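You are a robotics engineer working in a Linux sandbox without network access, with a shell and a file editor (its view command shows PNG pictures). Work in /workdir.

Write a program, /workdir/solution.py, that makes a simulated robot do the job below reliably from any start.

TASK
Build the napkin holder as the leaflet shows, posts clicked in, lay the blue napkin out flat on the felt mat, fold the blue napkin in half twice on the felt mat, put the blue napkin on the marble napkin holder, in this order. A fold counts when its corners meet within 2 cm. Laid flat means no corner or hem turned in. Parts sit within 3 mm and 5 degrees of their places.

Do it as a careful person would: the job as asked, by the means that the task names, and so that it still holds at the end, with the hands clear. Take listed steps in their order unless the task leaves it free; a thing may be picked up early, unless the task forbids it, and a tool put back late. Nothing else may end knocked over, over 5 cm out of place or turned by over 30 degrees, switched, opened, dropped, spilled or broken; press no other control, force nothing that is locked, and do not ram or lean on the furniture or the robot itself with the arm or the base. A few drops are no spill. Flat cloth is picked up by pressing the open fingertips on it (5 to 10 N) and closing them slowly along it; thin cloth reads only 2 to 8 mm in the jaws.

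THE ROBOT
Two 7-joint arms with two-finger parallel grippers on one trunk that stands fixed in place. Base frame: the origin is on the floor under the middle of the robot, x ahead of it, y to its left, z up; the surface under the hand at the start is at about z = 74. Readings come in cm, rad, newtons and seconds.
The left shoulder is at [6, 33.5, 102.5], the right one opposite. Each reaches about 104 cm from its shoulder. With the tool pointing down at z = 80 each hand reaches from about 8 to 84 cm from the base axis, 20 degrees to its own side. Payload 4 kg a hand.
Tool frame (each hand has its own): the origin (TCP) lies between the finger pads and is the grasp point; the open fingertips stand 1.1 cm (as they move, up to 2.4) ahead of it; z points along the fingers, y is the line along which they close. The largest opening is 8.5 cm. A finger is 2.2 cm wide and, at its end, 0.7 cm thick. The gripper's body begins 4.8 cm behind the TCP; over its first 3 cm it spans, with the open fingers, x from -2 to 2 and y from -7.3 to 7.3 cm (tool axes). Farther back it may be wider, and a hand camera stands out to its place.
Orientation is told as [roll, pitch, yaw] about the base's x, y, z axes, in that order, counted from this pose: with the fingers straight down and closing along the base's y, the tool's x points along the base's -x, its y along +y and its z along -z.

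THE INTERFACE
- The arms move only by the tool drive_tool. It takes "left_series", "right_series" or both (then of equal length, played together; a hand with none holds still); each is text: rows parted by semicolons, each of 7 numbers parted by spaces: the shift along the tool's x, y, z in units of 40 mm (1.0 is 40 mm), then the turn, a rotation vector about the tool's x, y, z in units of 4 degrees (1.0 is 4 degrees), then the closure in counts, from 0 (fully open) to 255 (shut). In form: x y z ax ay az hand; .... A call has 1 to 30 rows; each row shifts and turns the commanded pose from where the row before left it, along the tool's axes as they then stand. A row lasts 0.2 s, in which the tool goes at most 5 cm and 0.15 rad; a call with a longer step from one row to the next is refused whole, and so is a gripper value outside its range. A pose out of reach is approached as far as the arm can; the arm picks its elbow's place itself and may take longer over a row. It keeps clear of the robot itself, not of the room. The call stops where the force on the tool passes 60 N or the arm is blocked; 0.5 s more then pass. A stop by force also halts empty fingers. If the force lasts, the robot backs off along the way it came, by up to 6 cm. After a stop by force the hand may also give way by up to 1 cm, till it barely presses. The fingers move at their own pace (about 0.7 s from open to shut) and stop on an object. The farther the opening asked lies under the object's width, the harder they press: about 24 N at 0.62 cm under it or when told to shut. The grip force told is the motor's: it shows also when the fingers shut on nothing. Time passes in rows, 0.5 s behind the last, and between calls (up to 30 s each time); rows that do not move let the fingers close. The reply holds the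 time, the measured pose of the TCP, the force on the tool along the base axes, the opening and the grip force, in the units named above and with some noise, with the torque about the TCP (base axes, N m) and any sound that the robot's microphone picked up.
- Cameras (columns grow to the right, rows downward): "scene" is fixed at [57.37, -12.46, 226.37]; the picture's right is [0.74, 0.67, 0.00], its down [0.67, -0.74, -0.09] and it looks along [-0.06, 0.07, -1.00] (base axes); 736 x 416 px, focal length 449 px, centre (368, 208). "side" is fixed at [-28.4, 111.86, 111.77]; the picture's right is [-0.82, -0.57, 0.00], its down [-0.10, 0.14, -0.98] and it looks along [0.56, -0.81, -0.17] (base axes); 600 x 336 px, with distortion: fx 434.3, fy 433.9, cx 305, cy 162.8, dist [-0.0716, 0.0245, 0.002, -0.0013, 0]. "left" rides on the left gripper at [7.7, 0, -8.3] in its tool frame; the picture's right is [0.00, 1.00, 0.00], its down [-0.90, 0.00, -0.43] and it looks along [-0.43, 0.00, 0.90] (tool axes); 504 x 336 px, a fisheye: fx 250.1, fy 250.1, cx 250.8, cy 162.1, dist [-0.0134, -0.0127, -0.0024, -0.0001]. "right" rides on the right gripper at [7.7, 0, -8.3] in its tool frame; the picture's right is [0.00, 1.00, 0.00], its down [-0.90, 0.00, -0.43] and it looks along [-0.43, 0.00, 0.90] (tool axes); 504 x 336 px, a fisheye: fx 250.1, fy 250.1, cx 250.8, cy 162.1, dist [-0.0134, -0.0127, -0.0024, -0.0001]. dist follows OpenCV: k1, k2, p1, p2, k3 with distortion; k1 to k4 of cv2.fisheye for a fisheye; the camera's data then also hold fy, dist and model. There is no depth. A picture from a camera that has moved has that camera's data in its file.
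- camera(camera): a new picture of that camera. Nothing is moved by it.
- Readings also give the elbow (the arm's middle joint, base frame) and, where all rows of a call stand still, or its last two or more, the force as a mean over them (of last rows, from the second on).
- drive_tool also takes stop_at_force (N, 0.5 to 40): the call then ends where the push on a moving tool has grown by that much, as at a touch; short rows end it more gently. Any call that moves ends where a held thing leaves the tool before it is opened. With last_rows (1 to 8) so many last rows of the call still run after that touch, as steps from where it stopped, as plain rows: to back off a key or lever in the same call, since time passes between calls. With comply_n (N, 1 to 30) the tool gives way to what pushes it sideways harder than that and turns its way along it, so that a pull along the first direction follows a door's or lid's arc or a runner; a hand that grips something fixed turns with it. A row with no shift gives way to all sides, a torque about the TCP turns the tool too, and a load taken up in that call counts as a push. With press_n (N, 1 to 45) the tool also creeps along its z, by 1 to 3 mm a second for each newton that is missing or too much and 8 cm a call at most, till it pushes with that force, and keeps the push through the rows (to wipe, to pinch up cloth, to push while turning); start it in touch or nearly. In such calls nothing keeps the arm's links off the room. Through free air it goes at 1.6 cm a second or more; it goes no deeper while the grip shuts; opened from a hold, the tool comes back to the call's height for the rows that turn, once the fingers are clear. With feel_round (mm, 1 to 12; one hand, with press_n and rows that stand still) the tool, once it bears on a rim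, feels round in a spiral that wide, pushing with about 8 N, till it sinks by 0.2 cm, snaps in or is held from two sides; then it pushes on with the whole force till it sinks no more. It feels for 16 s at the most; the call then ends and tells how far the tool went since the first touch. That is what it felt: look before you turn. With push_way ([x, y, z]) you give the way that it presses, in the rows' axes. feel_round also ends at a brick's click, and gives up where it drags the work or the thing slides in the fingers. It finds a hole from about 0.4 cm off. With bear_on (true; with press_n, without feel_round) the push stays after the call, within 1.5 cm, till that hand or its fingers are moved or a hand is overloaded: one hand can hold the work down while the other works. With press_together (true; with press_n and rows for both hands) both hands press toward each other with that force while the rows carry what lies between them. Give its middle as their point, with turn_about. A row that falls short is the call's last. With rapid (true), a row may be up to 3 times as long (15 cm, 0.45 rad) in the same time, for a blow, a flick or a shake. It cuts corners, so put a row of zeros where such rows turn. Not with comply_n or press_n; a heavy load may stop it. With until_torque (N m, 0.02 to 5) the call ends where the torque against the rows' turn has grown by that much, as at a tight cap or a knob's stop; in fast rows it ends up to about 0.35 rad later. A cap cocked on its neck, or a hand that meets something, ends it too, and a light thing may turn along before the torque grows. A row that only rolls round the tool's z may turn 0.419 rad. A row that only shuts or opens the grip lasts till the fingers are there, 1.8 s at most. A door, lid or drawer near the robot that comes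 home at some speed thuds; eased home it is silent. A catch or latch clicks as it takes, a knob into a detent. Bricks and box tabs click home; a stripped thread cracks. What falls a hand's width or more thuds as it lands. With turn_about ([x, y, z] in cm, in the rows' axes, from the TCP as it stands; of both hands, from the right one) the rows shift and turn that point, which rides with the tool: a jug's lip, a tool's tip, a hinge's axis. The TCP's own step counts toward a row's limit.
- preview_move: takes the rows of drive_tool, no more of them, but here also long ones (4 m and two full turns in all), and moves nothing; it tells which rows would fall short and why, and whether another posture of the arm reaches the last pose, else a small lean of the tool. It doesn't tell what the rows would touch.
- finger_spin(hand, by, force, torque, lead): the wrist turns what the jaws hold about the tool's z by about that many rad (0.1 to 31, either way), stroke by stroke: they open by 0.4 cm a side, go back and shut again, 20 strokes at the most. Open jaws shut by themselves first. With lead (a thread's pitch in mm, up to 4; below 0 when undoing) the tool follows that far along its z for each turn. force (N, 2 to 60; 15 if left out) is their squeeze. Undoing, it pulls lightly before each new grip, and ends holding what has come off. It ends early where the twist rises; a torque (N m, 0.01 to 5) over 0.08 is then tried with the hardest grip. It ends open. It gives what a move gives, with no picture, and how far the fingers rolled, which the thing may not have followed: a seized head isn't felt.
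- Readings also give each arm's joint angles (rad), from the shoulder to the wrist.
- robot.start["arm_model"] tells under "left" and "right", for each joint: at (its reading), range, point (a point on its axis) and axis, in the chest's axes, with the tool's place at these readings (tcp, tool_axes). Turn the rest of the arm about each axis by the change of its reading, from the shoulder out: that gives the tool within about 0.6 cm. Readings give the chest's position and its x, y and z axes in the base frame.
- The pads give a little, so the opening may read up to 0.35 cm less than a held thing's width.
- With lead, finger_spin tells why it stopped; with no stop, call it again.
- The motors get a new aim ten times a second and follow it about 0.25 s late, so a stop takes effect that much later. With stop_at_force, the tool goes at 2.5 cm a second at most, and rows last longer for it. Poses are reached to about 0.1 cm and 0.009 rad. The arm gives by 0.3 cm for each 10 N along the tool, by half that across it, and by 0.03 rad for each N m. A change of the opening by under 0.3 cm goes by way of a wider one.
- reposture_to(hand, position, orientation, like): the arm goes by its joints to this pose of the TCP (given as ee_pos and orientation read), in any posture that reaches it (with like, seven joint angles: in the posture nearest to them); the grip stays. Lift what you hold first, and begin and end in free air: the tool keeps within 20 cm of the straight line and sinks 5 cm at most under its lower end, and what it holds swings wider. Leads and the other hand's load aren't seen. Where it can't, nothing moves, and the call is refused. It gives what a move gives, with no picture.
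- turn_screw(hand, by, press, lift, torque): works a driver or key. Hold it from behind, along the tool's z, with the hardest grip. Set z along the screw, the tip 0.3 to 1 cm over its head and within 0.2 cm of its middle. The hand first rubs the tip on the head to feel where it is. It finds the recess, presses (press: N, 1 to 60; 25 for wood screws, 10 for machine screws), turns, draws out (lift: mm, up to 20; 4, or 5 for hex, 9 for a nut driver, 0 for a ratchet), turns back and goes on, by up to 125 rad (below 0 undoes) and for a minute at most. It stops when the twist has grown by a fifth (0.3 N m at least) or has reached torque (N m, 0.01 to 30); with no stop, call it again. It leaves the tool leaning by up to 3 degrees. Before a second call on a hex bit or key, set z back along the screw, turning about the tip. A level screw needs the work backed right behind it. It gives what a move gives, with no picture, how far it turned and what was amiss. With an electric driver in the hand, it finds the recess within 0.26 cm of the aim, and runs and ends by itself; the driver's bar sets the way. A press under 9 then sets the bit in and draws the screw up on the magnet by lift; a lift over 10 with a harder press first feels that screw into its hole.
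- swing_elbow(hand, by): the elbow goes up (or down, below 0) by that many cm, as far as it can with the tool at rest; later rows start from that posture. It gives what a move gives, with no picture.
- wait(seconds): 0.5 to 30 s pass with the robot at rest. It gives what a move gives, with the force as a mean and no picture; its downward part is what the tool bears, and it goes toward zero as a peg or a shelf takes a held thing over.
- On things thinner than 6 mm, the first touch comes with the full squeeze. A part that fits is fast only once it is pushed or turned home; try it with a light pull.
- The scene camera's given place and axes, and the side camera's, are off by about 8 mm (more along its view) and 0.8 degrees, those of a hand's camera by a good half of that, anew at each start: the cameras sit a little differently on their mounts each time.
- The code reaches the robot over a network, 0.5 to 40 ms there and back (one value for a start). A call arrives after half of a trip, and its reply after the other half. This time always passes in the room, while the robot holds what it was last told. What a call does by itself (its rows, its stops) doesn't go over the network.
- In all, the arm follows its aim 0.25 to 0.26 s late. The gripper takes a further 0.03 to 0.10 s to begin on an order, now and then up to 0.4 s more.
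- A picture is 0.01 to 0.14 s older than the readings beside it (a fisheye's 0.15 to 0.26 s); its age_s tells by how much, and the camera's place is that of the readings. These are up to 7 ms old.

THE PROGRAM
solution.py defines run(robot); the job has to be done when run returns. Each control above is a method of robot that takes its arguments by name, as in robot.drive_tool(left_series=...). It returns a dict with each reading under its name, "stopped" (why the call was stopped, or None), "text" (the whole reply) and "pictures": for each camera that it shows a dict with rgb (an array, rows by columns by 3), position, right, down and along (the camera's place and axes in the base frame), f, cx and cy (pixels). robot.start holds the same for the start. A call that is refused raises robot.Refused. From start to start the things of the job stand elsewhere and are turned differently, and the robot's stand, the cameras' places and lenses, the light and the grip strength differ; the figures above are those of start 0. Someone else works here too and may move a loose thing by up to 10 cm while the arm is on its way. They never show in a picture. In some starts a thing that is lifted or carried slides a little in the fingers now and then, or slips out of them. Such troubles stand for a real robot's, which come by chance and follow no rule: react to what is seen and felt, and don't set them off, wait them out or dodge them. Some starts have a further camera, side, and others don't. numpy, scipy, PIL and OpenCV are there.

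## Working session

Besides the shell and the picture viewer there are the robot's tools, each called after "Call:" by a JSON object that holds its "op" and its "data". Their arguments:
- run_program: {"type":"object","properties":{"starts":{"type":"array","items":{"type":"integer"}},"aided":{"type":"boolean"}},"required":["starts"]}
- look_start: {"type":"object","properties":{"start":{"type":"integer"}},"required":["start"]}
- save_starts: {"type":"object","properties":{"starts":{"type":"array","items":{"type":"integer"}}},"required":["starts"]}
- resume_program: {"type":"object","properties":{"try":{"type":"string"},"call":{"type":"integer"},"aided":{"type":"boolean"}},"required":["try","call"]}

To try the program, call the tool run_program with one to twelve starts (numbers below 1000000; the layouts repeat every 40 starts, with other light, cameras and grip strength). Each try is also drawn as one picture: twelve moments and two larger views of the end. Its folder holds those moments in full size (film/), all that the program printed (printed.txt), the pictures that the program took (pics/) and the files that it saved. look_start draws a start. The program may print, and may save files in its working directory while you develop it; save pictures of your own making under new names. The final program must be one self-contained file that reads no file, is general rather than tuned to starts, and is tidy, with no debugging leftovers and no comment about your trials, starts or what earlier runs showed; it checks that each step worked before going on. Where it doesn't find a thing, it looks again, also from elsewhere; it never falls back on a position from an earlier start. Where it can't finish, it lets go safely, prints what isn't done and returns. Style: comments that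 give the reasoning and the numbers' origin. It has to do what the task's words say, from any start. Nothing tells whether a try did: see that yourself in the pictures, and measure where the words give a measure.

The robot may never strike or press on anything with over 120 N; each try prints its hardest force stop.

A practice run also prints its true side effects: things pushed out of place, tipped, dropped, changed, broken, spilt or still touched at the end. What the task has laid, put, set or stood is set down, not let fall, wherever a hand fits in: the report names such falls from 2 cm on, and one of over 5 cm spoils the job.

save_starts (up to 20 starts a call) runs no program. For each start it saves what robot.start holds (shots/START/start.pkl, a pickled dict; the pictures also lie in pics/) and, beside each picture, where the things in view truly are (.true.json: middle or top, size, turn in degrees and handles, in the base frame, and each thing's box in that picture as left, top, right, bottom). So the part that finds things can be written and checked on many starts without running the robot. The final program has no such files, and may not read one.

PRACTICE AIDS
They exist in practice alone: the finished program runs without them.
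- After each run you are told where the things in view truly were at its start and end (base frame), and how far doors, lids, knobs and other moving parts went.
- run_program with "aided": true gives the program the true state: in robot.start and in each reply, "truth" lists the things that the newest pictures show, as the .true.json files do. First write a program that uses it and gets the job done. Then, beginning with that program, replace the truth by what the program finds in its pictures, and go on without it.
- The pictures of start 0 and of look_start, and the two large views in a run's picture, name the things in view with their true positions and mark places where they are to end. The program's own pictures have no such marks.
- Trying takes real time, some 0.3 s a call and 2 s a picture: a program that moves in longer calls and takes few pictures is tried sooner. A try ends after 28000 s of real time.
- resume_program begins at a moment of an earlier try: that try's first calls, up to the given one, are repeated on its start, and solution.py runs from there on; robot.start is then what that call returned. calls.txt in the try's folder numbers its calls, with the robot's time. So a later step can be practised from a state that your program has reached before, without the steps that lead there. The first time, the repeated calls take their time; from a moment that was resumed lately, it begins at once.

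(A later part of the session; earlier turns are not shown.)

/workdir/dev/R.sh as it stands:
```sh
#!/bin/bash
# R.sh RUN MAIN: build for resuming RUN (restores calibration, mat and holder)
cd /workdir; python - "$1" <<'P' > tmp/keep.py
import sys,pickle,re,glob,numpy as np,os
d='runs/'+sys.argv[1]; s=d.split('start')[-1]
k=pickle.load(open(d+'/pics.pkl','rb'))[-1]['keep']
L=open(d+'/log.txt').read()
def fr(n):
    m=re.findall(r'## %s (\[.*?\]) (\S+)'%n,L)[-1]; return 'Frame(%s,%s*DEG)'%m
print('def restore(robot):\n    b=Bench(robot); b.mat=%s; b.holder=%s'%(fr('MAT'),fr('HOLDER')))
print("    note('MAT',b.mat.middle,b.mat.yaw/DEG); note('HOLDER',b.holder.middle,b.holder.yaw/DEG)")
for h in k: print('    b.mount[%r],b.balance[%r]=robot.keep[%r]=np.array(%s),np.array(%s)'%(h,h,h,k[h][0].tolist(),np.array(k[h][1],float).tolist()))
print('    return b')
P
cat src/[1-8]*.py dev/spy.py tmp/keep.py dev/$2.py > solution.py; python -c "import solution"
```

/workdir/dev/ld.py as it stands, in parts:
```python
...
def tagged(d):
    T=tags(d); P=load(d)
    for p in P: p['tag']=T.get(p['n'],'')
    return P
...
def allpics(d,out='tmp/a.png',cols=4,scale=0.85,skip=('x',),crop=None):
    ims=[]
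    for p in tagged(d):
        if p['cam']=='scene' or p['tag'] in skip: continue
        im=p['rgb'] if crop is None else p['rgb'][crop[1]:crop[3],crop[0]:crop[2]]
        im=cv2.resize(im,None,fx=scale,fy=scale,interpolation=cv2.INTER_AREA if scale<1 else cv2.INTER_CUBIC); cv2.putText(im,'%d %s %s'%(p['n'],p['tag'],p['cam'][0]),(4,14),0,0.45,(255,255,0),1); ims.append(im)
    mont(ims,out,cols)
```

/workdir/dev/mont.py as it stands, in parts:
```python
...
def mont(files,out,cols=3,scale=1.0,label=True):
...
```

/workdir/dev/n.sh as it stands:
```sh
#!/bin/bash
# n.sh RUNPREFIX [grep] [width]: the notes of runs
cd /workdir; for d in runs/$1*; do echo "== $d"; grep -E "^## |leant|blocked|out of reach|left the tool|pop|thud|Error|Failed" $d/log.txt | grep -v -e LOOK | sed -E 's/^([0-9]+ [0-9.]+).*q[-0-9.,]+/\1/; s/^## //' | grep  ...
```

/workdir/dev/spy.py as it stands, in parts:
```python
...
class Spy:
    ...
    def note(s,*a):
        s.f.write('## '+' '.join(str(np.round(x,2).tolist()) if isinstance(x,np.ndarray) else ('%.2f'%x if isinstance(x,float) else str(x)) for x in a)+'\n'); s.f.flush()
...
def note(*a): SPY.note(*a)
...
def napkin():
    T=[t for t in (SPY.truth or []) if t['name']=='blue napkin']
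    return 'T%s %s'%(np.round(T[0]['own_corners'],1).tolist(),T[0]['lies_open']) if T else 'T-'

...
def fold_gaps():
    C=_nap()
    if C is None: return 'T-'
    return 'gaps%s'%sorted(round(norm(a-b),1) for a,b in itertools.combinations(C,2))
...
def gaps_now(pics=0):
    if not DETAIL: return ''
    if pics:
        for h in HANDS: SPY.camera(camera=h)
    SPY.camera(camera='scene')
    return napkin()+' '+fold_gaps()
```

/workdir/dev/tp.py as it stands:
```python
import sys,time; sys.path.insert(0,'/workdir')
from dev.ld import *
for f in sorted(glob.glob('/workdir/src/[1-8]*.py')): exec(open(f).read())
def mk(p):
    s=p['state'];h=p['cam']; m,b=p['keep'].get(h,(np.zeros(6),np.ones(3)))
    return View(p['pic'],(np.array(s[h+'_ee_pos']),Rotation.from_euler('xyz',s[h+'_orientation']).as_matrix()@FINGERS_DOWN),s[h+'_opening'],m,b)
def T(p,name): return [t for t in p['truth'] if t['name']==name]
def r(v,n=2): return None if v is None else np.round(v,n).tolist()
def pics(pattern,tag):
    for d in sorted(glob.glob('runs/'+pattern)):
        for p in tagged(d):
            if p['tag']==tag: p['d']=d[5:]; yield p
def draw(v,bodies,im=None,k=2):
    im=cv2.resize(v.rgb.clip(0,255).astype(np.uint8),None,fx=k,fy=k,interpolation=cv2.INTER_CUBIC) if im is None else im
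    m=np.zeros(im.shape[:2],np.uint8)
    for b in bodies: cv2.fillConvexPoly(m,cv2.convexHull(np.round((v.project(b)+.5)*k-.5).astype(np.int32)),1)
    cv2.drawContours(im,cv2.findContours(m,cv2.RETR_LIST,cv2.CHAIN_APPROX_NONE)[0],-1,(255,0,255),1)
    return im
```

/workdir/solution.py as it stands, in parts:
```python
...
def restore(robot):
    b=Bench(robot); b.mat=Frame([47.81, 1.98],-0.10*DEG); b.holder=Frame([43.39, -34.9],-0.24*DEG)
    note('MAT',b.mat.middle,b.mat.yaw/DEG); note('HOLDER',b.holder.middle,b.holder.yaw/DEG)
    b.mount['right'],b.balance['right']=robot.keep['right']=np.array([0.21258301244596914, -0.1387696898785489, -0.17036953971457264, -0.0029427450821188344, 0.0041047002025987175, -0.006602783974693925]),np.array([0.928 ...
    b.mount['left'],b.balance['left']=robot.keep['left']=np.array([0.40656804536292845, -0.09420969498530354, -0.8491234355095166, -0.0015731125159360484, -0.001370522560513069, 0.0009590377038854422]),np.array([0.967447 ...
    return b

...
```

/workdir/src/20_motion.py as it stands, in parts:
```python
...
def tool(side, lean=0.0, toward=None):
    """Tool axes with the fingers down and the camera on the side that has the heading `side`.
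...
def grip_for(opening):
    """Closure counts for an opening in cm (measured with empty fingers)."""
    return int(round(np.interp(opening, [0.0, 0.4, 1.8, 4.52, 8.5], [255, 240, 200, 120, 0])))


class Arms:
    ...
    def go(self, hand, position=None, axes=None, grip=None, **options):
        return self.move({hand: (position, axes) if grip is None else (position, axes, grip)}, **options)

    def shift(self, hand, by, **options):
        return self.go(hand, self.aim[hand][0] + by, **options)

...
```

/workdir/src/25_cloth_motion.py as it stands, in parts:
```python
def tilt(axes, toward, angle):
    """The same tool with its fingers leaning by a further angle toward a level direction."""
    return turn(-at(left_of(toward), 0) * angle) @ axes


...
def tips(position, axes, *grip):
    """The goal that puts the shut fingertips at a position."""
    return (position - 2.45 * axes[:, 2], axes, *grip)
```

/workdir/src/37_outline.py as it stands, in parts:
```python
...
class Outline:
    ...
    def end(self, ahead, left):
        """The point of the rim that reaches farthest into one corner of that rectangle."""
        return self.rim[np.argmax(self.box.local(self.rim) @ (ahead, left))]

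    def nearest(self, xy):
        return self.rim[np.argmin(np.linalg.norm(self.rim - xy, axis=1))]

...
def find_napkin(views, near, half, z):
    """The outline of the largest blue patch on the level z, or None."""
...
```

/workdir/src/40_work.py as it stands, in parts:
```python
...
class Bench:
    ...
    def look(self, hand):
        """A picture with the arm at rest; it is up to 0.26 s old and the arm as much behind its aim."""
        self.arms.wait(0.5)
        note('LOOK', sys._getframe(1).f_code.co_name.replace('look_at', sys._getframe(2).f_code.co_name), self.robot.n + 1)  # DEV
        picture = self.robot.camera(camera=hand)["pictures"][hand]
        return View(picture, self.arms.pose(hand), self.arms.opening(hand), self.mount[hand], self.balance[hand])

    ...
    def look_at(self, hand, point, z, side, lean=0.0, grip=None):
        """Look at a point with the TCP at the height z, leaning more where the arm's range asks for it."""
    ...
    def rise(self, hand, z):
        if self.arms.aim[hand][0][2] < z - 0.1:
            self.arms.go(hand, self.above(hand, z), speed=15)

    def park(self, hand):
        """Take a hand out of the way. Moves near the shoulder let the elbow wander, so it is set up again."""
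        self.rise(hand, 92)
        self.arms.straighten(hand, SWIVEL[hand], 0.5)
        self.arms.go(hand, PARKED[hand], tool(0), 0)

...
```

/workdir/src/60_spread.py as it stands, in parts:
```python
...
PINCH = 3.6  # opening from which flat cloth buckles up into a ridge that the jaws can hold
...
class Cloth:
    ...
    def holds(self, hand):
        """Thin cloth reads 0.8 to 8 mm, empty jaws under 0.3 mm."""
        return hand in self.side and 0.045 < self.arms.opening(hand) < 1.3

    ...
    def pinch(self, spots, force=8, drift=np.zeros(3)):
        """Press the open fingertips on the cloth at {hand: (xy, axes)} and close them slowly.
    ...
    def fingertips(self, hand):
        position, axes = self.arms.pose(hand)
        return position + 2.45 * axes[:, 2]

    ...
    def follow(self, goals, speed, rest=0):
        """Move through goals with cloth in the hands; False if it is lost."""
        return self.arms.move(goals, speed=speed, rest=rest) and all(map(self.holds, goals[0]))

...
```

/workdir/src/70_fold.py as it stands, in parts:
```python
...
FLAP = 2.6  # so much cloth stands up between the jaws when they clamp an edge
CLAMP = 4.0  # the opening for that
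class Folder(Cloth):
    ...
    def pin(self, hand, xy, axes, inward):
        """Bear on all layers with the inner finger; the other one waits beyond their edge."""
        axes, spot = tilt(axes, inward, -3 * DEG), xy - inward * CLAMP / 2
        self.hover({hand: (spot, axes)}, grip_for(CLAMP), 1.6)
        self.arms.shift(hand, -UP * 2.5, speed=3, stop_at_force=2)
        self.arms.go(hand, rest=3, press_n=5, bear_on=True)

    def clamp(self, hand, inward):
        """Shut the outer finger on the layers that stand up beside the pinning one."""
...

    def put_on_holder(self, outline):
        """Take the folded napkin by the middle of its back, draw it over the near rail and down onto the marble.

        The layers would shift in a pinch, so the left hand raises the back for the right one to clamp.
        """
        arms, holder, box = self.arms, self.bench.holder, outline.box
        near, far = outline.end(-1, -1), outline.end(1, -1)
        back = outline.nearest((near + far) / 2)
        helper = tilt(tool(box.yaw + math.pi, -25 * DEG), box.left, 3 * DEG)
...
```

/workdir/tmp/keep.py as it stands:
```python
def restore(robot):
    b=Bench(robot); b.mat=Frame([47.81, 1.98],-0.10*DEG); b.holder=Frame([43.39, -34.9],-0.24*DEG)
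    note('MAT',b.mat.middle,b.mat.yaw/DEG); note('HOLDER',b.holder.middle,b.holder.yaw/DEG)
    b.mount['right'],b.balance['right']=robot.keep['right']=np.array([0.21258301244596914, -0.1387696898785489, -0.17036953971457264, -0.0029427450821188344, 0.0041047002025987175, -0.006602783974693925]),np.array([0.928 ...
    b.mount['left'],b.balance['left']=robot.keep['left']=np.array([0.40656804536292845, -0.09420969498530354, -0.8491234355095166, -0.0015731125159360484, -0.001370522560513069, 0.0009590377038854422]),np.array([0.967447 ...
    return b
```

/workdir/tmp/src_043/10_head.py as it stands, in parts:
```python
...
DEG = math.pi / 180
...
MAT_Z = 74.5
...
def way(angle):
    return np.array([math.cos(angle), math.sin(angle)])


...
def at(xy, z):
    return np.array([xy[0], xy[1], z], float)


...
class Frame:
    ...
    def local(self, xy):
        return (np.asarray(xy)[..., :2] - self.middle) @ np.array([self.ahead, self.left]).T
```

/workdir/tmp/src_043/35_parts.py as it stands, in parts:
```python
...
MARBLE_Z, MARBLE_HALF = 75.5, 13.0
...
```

View /workdir/tmp/a.png

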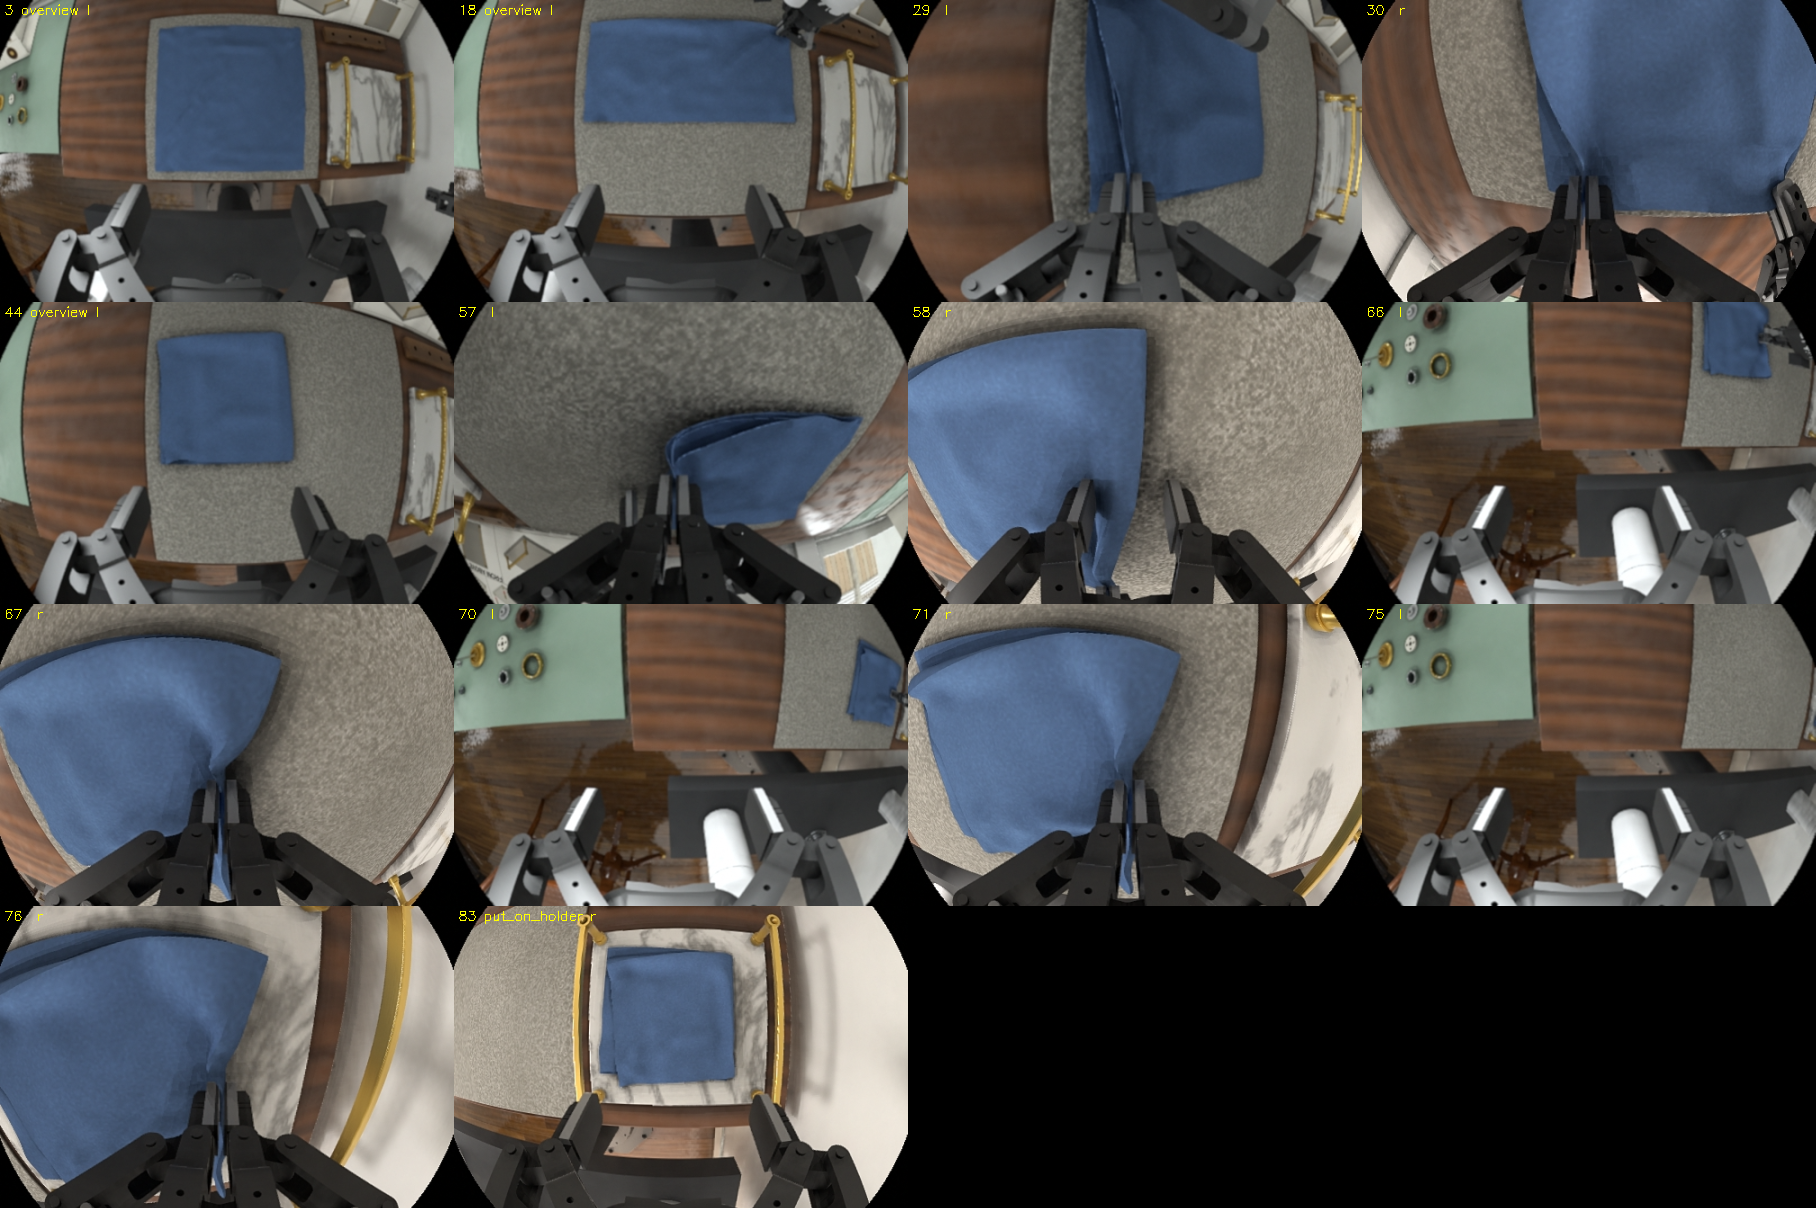

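```bash
cd /workdir && python - <<'E'
p='src/70_fold.py'; s=open(p).read()
a=s.index('    def put_on_holder'); 
s=s[:a]+'''    def take_by_back(self, outline):
        """The layers would shift in a pinch, so the left hand raises the back for the right one to clamp."""
        arms, box = self.arms, outline.box
        near, far = outline.end(-1, -1), outline.end(1, -1)
        back = outline.nearest((near + far) / 2)
        helper = tilt(tool(box.yaw + math.pi, -25 * DEG), box.left, 3 * DEG)
        spot = outline.nearest(near + box.ahead * 2.0) + box.left * (V['deep'] - PINCH / 2)
        axes = tool(box.yaw, -5 * DEG)
        if not V['helper']:  # DEV
            self.bench.park("left")  # DEV
            self.side["right"] = 0.0  # DEV
            self.pinch({"right": (back + box.left * (V['deep'] - PINCH / 2), tilt(tool(box.yaw), box.left, 3 * DEG))}, 5, at(box.left, 0) * PINCH / 2 * 0.95)  # DEV
            return self.holds("right")  # DEV
        arms.go("left", *tips(at(spot, MAT_Z + 7), helper, grip_for(PINCH)))
        arms.go("right", *tips(at(back - box.left * 12 + box.ahead * 3, MAT_Z + 14), axes, grip_for(CLAMP)))
        self.pin("right", back + box.left * FLAP, axes, box.left)
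        self.side["left"] = 0.0
        self.pinch({"left": (spot, helper)}, 5, at(box.left, 0) * PINCH / 2)
        note('HELPER', gaps_now())  # DEV
        if not (self.follow([{"left": (arms.aim["left"][0] + at(box.ahead * 0.3 + box.left * V['hy'], V['hz']), None)}], 5, rest=2)
                and note('RAISED', gaps_now(1)) is None  # DEV
                and self.clamp("right", box.left)):
            return False
        arms.go("left", grip=grip_for(2.0), rest=1)
        del self.side["left"]
        arms.shift("left", at(box.left * 6 - box.ahead * 3, 7), speed=12)
        self.bench.park("left")
        return True

    def put_on_holder(self, outline):
        """Draw the folded napkin by the middle of its back over the near rail and down onto the marble."""
        arms, holder = self.arms, self.bench.holder
        if not self.take_by_back(outline):
            return None
        note('CLAMPED', gaps_now(1))  # DEV
        ahead, left = holder.local(self.fingertips("right"))
        stops = np.array([(ahead, left, MAT_Z + 1.3), (ahead * 0.9, left - 3, MAT_Z + 1.3), (0, 25, MAT_Z + 1.3),
                          (0, 23, MAT_Z + 1.3), (0, 15, 84), (0, 7, 84), (0, 1, 83), (0, -3.5, 80), (0, -5.7, MARBLE_Z + 1.6)])
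        # The napkin swings in behind the hand like a trailer 11 cm long. The hand turns with it, or
        # the upper layer, which slides most easily, would be twisted against the others.
        goals, place, yaw = [], holder.place(ahead, left), outline.box.yaw
        for left in np.linspace(left, stops[-1, 1], 32)[1:]:
            ahead, z = (np.interp(-left, -stops[:, 1], stops[:, k]) for k in (0, 2))
            step, place = holder.place(ahead, left) - place, holder.place(ahead, left)
            yaw += step @ way(yaw) / V['ell']
            lean = np.interp(left, (-5.7, 1), (18, 0)) * DEG
            goals.append({"right": tips(at(place, z), tilt(tool(yaw), -holder.left, lean))})
        if not self.follow(goals[:11], 8):  # DEV
            return None  # DEV
        note('DRAGGED', gaps_now(1))  # DEV
        goals = goals[11:]  # DEV
        if not self.follow(goals, 8, rest=2):
            return None
        note('DOWN3', gaps_now(1))  # DEV
        arms.go("right", arms.aim["right"][0] - at(holder.left, 0) * 0.6, grip=grip_for(1.8), rest=2)
        del self.side["right"]
        arms.shift("right", at(holder.left * 2.5, 9), speed=8)
        self.bench.rise("right", 92)
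        view = self.bench.look_at("right", at(holder.middle, MARBLE_Z), 96, holder.yaw, 20 * DEG, 0)
        outline = find_napkin([view], holder.middle, 20, MARBLE_Z + 0.5)
        note('PUT', self.bench.robot.n, outline.share, holder.local(outline.box.middle), outline.size, outline.box.yaw / DEG, outline.dent, napkin(), fold_gaps())  # DEV
        return outline
'''
open(p,'w').write(s)
E
cat >> dev/spy.py <<'E'
V=dict(helper=1,deep=2.0,hy=0.6,hz=1.6,ell=11)
E
cat > dev/m5.py <<'E'

DETAIL=1
def main(robot):
    b=restore(robot); f=Folder(b)
    o=find_napkin([b.look('left')],b.mat.middle,30,MAT_Z+0.3); note('START',gaps_now())
    o=f.put_on_holder(o)
E
dev/R.sh 048_start3 m5
```

```text
(no output)
```

Call:
{"op": "resume_program", "data": {"try": "048_start3", "call": 44, "aided": true}}

```text
start 3: the program ran to its end; ended at 88 s after 16 calls; force stops 0; side effects: none; picture: runs/049_start3/film.png
truly, at the start (base frame, cm): brass rail middle [42.4, 4.8, 75.0], turned 21.0 degrees; brass rail middle [46.8, -6.3, 75.0], turned 9.0 degrees; brass post middle [65.0, -24.4, 78.3], turned 93.0 degrees; brass post middle [65.2, -29.9, 78.3], turned 93.0 degrees; brass post middle [65.4, -35.4, 78.3], turned 93.0 degrees; brass post middle [65.7, -40.9, 78.3], turned 93.0 degrees; blue napkin middle [44.2, 38.3, 76.4], its own corners [[38.2, 38.1, 74.5], [45.7, 27.9, 74.2], [41.2, 33.4, 80.0], [39.7, 52.3, 74.1]], 17% lying open; felt mat top [47.8, 2.0, 74.5], turned -90.0 degrees; marble napkin holder top [43.5, -35.0, 75.5], turned -90.0 degrees; napkin holder middle [43.5, -35.0, 75.4], turned -90.0 degrees; post block middle [65.3, -32.6, 74.8], turned 3.0 degrees; napkin holder leaflet middle [79.1, -31.0, 87.3], turned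 -90.0 degrees
truly, at the end (base frame, cm): brass rail middle [42.4, 4.8, 75.0], turned 21.0 degrees; brass rail middle [46.8, -6.3, 75.0], turned 9.0 degrees; brass post middle [35.1, -45.7, 79.3], turned 22.0 degrees; brass post middle [65.1, -29.9, 78.3], turned 93.0 degrees; brass post middle [65.4, -35.4, 78.3], turned 93.0 degrees; brass post middle [65.7, -40.9, 78.3], turned 93.0 degrees; blue napkin middle [44.2, 38.4, 76.3], its own corners [[38.2, 38.1, 74.5], [45.7, 27.9, 74.2], [41.3, 33.7, 79.7], [39.6, 52.3, 74.1]], 17% lying open; felt mat top [47.8, 2.0, 74.5], turned -90.0 degrees; marble napkin holder top [43.5, -35.0, 75.5], turned -90.0 degrees; brass band middle [46.0, 74.0, 74.6], turned -90.0 degrees; short barrel middle [57.0, 74.0, 75.4], turned -90.0 degrees
```

```bash
cd /workdir; dev/n.sh 049 . 220; head -5 runs/049_start3/calls.txt
```

```text
== runs/049_start3
MAT [47.81, 1.98] -0.10
HOLDER [43.39, -34.9] -0.24
START T[[38.2, 38.1, 74.5], [45.7, 27.9, 74.2], [41.2, 33.4, 80.0], [39.7, 52.3, 74.1]] 0.17 gaps[7.8, 9.2, 12.7, 14.3, 19.9, 25.1]
4 69.9 left hand out of reach, approached as far as the arm can: row 22 (row 22: joint 4 at its end (1 is at the shoulder); short by 0.4 cm and 0.035 rad)
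6 75.7 right hand out of reach, approached as far as the arm can: row 3 (row 3: joint 4 at its end (1 is at the shoulder); short by 2.1 cm and 0.017 rad)
7 76.8 right hand out of reach, approached as far as the arm can: row 1 (row 1: joint 4 at its end (1 is at the shoulder); short by 0.9 cm and 0.0 rad)
10 80.5 left hand out of reach, approached as far as the arm can: row 1 (row 1: joint 4 at its end (1 is at the shoulder); short by 1.7 cm and 0.035 rad)
11 81.2 left hand out of reach, approached as far as the arm can: row 1 (row 1: joint 4 at its end (1 is at the shoulder); short by 0.8 cm and 0.017 rad)
12 82.1 left hand out of reach, approached as far as the arm can: row 2 (row 2: joint 4 at its end (1 is at the shoulder); short by 0.6 cm and 0.0 rad)
PINCHED {'l': 0.01}
HELPER T[[38.2, 38.1, 74.5], [45.7, 27.9, 74.2], [41.4, 33.7, 79.3], [39.6, 52.3, 74.1]] 0.17 gaps[7.3, 8.8, 12.7, 14.3, 19.4, 25.2]
1 1.0 s drive_tool
2 6.1 s drive_tool
3 7.4 s reposture_to
4 9.5 s reposture_to
5 12.0 s drive_tool
```

```bash
cd /workdir && sed -n '343,346p;361,363p;386,390p' runs/048_start3/calls.txt
```

```text
343 505.3 s wait
344 505.3 s camera
345 506.2 s drive_tool
346 507.2 s wait
361 539.1 s wait
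362 539.1 s camera
363 540.1 s drive_tool
386 585.1 s drive_tool
387 586.1 s wait
388 586.2 s camera
389 591.2 s drive_tool
390 593.7 s drive_tool
```

Call:
{"op": "resume_program", "data": {"try": "048_start3", "call": 388, "aided": true}}

```text
start 3: the program ran to its end; ended at 612 s after 21 calls; force stops 0; side effects: nh napkin is still touched; picture: runs/050_start3/film.png
truly, at the start (base frame, cm): brass rail middle [42.4, 4.8, 75.0], turned 21.0 degrees; brass rail middle [46.8, -6.3, 75.0], turned 9.0 degrees; brass post middle [65.0, -24.4, 78.3], turned 93.0 degrees; brass post middle [65.2, -29.9, 78.3], turned 93.0 degrees; brass post middle [65.4, -35.4, 78.3], turned 93.0 degrees; brass post middle [65.7, -40.9, 78.3], turned 93.0 degrees; blue napkin middle [44.2, 38.3, 76.4], its own corners [[38.2, 38.1, 74.5], [45.7, 27.9, 74.2], [41.2, 33.4, 80.0], [39.7, 52.3, 74.1]], 17% lying open; felt mat top [47.8, 2.0, 74.5], turned -90.0 degrees; marble napkin holder top [43.5, -35.0, 75.5], turned -90.0 degrees; napkin holder middle [43.5, -35.0, 75.4], turned -90.0 degrees; post block middle [65.3, -32.6, 74.8], turned 3.0 degrees; napkin holder leaflet middle [79.1, -31.0, 87.3], turned -90.0 degrees
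truly, at the end (base frame, cm): brass rail middle [43.4, -23.3, 82.3], turned 0.0 degrees; brass rail middle [43.6, -46.7, 82.3], turned 0.0 degrees; brass post middle [31.8, -46.7, 79.5], turned 27.0 degrees; brass post middle [31.8, -23.3, 79.5], turned 28.0 degrees; brass post middle [55.2, -23.3, 79.5], turned 93.0 degrees; blue napkin middle [52.2, 12.5, 74.8], its own corners [[43.2, 21.2, 74.7], [43.3, 20.8, 74.6], [43.1, 20.1, 75.3], [43.6, 20.9, 74.9]], 25% lying open; felt mat top [47.8, 2.0, 74.5], turned -90.0 degrees; marble napkin holder top [43.5, -35.0, 75.5], turned -90.0 degrees; post block middle [65.1, -32.7, 74.8], turned 3.0 degrees; napkin holder middle [43.5, -35.0, 75.4], turned -90.0 degrees; napkin holder leaflet middle [79.1, -31.0, 87.3], turned -90.0 degrees
```

```bash
cd /workdir; dev/n.sh 050 . 220
```

```text
== runs/050_start3
MAT [47.81, 1.98] -0.10
HOLDER [43.39, -34.9] -0.24
START T[[43.2, 21.2, 74.7], [43.3, 20.8, 74.6], [43.3, 20.3, 75.5], [43.6, 20.9, 75.0]] 0.26 gaps[0.4, 0.5, 0.6, 0.8, 1.0, 1.2]
PINCHED {'l': 0.08}
HELPER T[[43.2, 21.2, 74.7], [43.3, 20.8, 74.6], [43.1, 20.1, 75.3], [43.6, 20.9, 74.9]] 0.26 gaps[0.4, 0.4, 0.5, 1.0, 1.0, 1.3]
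RAISED T[[43.2, 21.2, 74.7], [43.3, 20.8, 74.6], [43.1, 20.1, 75.3], [43.6, 20.9, 74.9]] 0.26 gaps[0.4, 0.4, 0.5, 1.0, 1.0, 1.3]
SHUT 0.08 0.00 T[[43.2, 21.2, 74.7], [43.3, 20.8, 74.6], [43.1, 20.1, 75.3], [43.6, 20.9, 74.9]] 0.25 gaps[0.4, 0.4, 0.5, 1.0, 1.0, 1.3]
```

```bash
cd /workdir && cat > tmp/t.py <<'E'
import sys
exec(open('dev/tp.py').read())
allpics('runs/'+sys.argv[1],cols=int(sys.argv[2]) if len(sys.argv)>2 else 3,scale=float(sys.argv[3]) if len(sys.argv)>3 else 1.0)
E
cp tmp/t.py dev/ap.py; python dev/ap.py 050_start3; grep -v -e "pic#" -e LOOK -e "^##" runs/050_start3/log.txt | tail -9 | cut -c1-200
```

```text
8 599.2 (11) drive {'stop_at_force': 2} | R [53.3, 3.54, 77.18] [3.0, -5.0, -177.4] F[0.3, 0.3, 0.6] o4.03/1 e-10,124 q0.1,-0.1,1.1,-0.5 stopped in row 4 (right hand): FORCE
9 600.5 (15) drive {'press_n': 5, 'bear_on': True} | R [53.31, 3.67, 77.15] [2.8, -4.9, -177.3] F[-0.2, 0.2, 5.2] o4.03/1 e-10,124 q0.1,-0.1,1.1,-0.5 
10 601.3 (17) drive  | L [44.9, 2.38, 82.75] [3.1, -25.0, 2.0] F[0.0, 0.4, -1.1] o3.64/0 e13,137 q0.1,0.7,0.5,1.6 
11 602.4 (20) drive  | L [44.87, 2.49, 78.33] [3.1, -25.0, 1.9] F[0.0, -0.3, 0.1] o3.64/0 e9,134 q0.2,0.8,0.3,1.5 
12 603.8 (25) drive {'stop_at_force': 3} | L [44.93, 2.45, 77.27] [3.2, -25.0, 1.9] F[0.8, 1.2, 1.9] o3.64/1 e8,134 q0.2,0.8,0.3,1.4 stopped in row 4 (left hand): FORCE
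13 606.7 (35) drive {'press_n': 5} | L [44.95, 4.03, 77.42] [3.1, -25.1, 2.0] F[-0.2, -0.8, 4.5] o0.08/22 e9,134 q0.3,0.8,0.3,1.4 
14 607.8 (38) drive  | L [44.89, 4.23, 77.64] [3.0, -25.1, 2.1] F[-0.1, -0.9, 0.5] o0.08/22 e9,134 q0.3,0.8,0.3,1.4 
16 609.2 (44) drive  | L [45.13, 4.89, 79.29] [3.0, -25.1, 2.1] F[-0.5, 0.2, -0.1] o0.08/22 e11,135 q0.2,0.8,0.3,1.5 
20 611.8 (61) drive  | R [53.19, 5.49, 77.19] [3.2, -5.0, -177.3] F[0.5, -0.6, 2.9] o0.00/6 e-9,123 q0.1,-0.1,1.2,-0.6 
```

View /workdir/tmp/a.png

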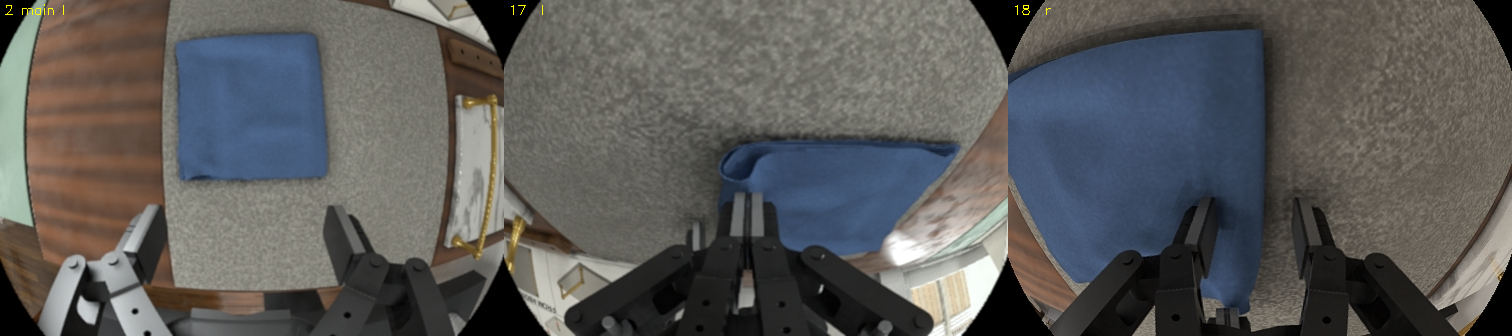

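```bash
cd /workdir && sed -i 's/^    b=restore(robot); f=Folder(b)/    V.update(VV); b=restore(robot); f=Folder(b)/; s/^DETAIL=1/DETAIL=1; VV=dict(deep=2.6,hz=2.2)/' dev/m5.py; dev/R.sh 048_start3 m5
```

```text
(no output)
```

Call:
{"op": "resume_program", "data": {"try": "048_start3", "call": 388, "aided": true}}

```text
start 3: the program ran to its end; ended at 641 s after 43 calls; force stops 0; side effects: none; picture: runs/051_start3/film.png
truly, at the start (base frame, cm): brass rail middle [42.4, 4.8, 75.0], turned 21.0 degrees; brass rail middle [46.8, -6.3, 75.0], turned 9.0 degrees; brass post middle [65.0, -24.4, 78.3], turned 93.0 degrees; brass post middle [65.2, -29.9, 78.3], turned 93.0 degrees; brass post middle [65.4, -35.4, 78.3], turned 93.0 degrees; brass post middle [65.7, -40.9, 78.3], turned 93.0 degrees; blue napkin middle [44.2, 38.3, 76.4], its own corners [[38.2, 38.1, 74.5], [45.7, 27.9, 74.2], [41.2, 33.4, 80.0], [39.7, 52.3, 74.1]], 17% lying open; felt mat top [47.8, 2.0, 74.5], turned -90.0 degrees; marble napkin holder top [43.5, -35.0, 75.5], turned -90.0 degrees; napkin holder middle [43.5, -35.0, 75.4], turned -90.0 degrees; post block middle [65.3, -32.6, 74.8], turned 3.0 degrees; napkin holder leaflet middle [79.1, -31.0, 87.3], turned -90.0 degrees
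truly, at the end (base frame, cm): brass rail middle [43.5, -23.4, 82.3], turned 0.0 degrees; brass rail middle [43.6, -46.7, 82.3], turned 0.0 degrees; brass post middle [31.8, -23.3, 79.5], turned 28.0 degrees; brass post middle [55.2, -23.3, 79.5], turned 93.0 degrees; brass post middle [55.2, -46.7, 79.5], turned 93.0 degrees; blue napkin middle [41.7, -33.0, 75.9], its own corners [[32.5, -24.0, 76.1], [32.7, -24.0, 76.1], [32.1, -27.1, 76.4], [34.0, -23.8, 76.3]], 26% lying open; felt mat top [47.8, 2.0, 74.5], turned -90.0 degrees; marble napkin holder top [43.5, -35.0, 75.5], turned -90.0 degrees; napkin holder middle [43.5, -35.0, 75.4], turned -90.0 degrees; post block middle [65.1, -32.7, 74.8], turned 3.0 degrees; napkin holder leaflet middle [79.1, -31.0, 87.3], turned -90.0 degrees; brass band middle [46.0, 74.0, 74.6], turned -90.0 degrees
```

```bash
cd /workdir; dev/n.sh 051 . 220;  sed -i 's/VV=dict(.*/VV=dict(helper=0,deep=2.8)/' dev/m5.py; dev/R.sh 048_start3 m5
```

```text
== runs/051_start3
MAT [47.81, 1.98] -0.10
HOLDER [43.39, -34.9] -0.24
START T[[43.2, 21.2, 74.7], [43.3, 20.8, 74.6], [43.3, 20.3, 75.5], [43.6, 20.9, 75.0]] 0.26 gaps[0.4, 0.5, 0.6, 0.8, 1.0, 1.2]
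PINCHED {'l': 0.2}
HELPER T[[43.1, 21.1, 74.7], [43.2, 20.7, 74.6], [42.0, 18.8, 75.1], [43.5, 20.7, 74.9]] 0.25 gaps[0.4, 0.4, 0.6, 2.3, 2.4, 2.6]
RAISED T[[43.1, 21.1, 74.7], [43.2, 20.7, 74.6], [42.0, 18.8, 75.2], [43.5, 20.7, 74.9]] 0.25 gaps[0.4, 0.4, 0.6, 2.3, 2.4, 2.6]
SHUT 0.20 0.20 T[[43.1, 21.1, 74.7], [43.3, 20.8, 74.6], [41.9, 18.8, 75.2], [43.5, 20.8, 74.9]] 0.24 gaps[0.4, 0.4, 0.5, 2.5, 2.6, 2.6]
CLAMPED T[[43.1, 21.1, 74.7], [43.3, 20.8, 74.6], [41.9, 18.9, 75.2], [43.5, 20.8, 74.9]] 0.24 gaps[0.4, 0.4, 0.5, 2.4, 2.5, 2.6]
DRAGGED T[[42.3, 8.4, 74.7], [42.3, 8.3, 74.6], [40.0, 6.5, 75.1], [42.5, 7.9, 75.0]] 0.25 gaps[0.1, 0.6, 0.6, 2.9, 3.0, 3.0]
DOWN3 T[[32.5, -24.0, 76.1], [32.7, -24.0, 76.1], [32.1, -27.1, 76.4], [34.0, -23.8, 76.3]] 0.24 gaps[0.2, 1.3, 1.5, 3.1, 3.2, 3.8]
PUT 43 0.25 [-1.65, 1.95] [18.47, 19.25] 4.16 0.81 T[[32.5, -24.0, 76.1], [32.7, -24.0, 76.1], [32.1, -27.1, 76.4], [34.0, -23.8, 76.3]] 0.26 gaps[0.2, 1.3, 1.5, 3.1, 3.2, 3.8]
```

Call:
{"op": "resume_program", "data": {"try": "048_start3", "call": 388, "aided": true}}

```text
start 3: the program ran to its end; ended at 622 s after 28 calls; force stops 0; side effects: none; picture: runs/052_start3/film.png
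truly, at the start (base frame, cm): brass rail middle [42.4, 4.8, 75.0], turned 21.0 degrees; brass rail middle [46.8, -6.3, 75.0], turned 9.0 degrees; brass post middle [65.0, -24.4, 78.3], turned 93.0 degrees; brass post middle [65.2, -29.9, 78.3], turned 93.0 degrees; brass post middle [65.4, -35.4, 78.3], turned 93.0 degrees; brass post middle [65.7, -40.9, 78.3], turned 93.0 degrees; blue napkin middle [44.2, 38.3, 76.4], its own corners [[38.2, 38.1, 74.5], [45.7, 27.9, 74.2], [41.2, 33.4, 80.0], [39.7, 52.3, 74.1]], 17% lying open; felt mat top [47.8, 2.0, 74.5], turned -90.0 degrees; marble napkin holder top [43.5, -35.0, 75.5], turned -90.0 degrees; napkin holder middle [43.5, -35.0, 75.4], turned -90.0 degrees; post block middle [65.3, -32.6, 74.8], turned 3.0 degrees; napkin holder leaflet middle [79.1, -31.0, 87.3], turned -90.0 degrees
truly, at the end (base frame, cm): brass rail middle [43.4, -23.3, 82.3], turned 0.0 degrees; brass rail middle [43.6, -46.7, 82.3], turned 0.0 degrees; brass post middle [31.8, -23.3, 79.5], turned 28.0 degrees; brass post middle [55.2, -23.3, 79.5], turned 93.0 degrees; brass post middle [55.2, -46.7, 79.5], turned 93.0 degrees; blue napkin middle [43.4, -31.9, 75.9], its own corners [[35.7, -21.4, 76.0], [35.8, -21.5, 75.9], [34.6, -25.2, 76.5], [37.0, -21.5, 76.2]], 27% lying open; felt mat top [47.8, 2.0, 74.5], turned -90.0 degrees; marble napkin holder top [43.5, -35.0, 75.5], turned -90.0 degrees; napkin holder middle [43.5, -35.0, 75.4], turned -90.0 degrees; post block middle [65.1, -32.7, 74.8], turned 3.0 degrees; napkin holder leaflet middle [79.1, -31.0, 87.3], turned -90.0 degrees; brass band middle [46.0, 74.0, 74.6], turned -90.0 degrees
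```

```bash
cd /workdir; dev/n.sh 052 . 220
```

```text
== runs/052_start3
MAT [47.81, 1.98] -0.10
HOLDER [43.39, -34.9] -0.24
START T[[43.2, 21.2, 74.7], [43.3, 20.8, 74.6], [43.3, 20.3, 75.5], [43.6, 20.9, 75.0]] 0.26 gaps[0.4, 0.5, 0.6, 0.8, 1.0, 1.2]
PINCHED {'r': 0.21}
CLAMPED T[[43.2, 21.2, 74.7], [43.3, 20.8, 74.6], [43.3, 19.7, 75.3], [43.7, 20.9, 75.0]] 0.24 gaps[0.4, 0.6, 0.7, 1.3, 1.3, 1.6]
DRAGGED T[[43.7, 9.8, 74.7], [43.4, 9.6, 74.6], [41.4, 6.7, 75.3], [44.3, 9.1, 75.0]] 0.27 gaps[0.4, 1.0, 1.1, 3.6, 3.8, 3.9]
DOWN3 T[[35.7, -21.4, 76.0], [35.8, -21.5, 75.9], [34.6, -25.3, 76.5], [37.0, -21.5, 76.2]] 0.26 gaps[0.2, 1.2, 1.3, 4.0, 4.1, 4.5]
PUT 28 0.26 [-0.09, 2.7] [18.6, 19.89] -5.60 0.93 T[[35.7, -21.4, 76.0], [35.8, -21.5, 75.9], [34.6, -25.2, 76.5], [37.0, -21.5, 76.2]] 0.27 gaps[0.2, 1.2, 1.3, 3.9, 4.0, 4.4]
```

```bash
cd /workdir && cat > tmp/t.py <<'E'
exec(open('dev/tp.py').read())
ims=[]
for d,ns in (('048_start3',[57]),('051_start3',None),('052_start3',None)):
    for p in tagged('runs/'+d):
        if p['cam']=='scene' or (ns and p['n'] not in ns): continue
        if p['cam']=='left' and not (ns or (d[2]=='1' and p['n']==17)): continue
        im=p['rgb'][0:300,60:440]; im=cv2.convertScaleAbs(cv2.resize(im,None,fx=1.25,fy=1.25,interpolation=cv2.INTER_CUBIC),alpha=1.4); cv2.putText(im,'%s %d %s'%(d[:3],p['n'],p['cam'][0]),(4,14),0,0.5,(255,255,0),1); ims.append(im)
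mont(ims,'tmp/a.png',4)
E
python tmp/t.py
```

```text
(no output)
```

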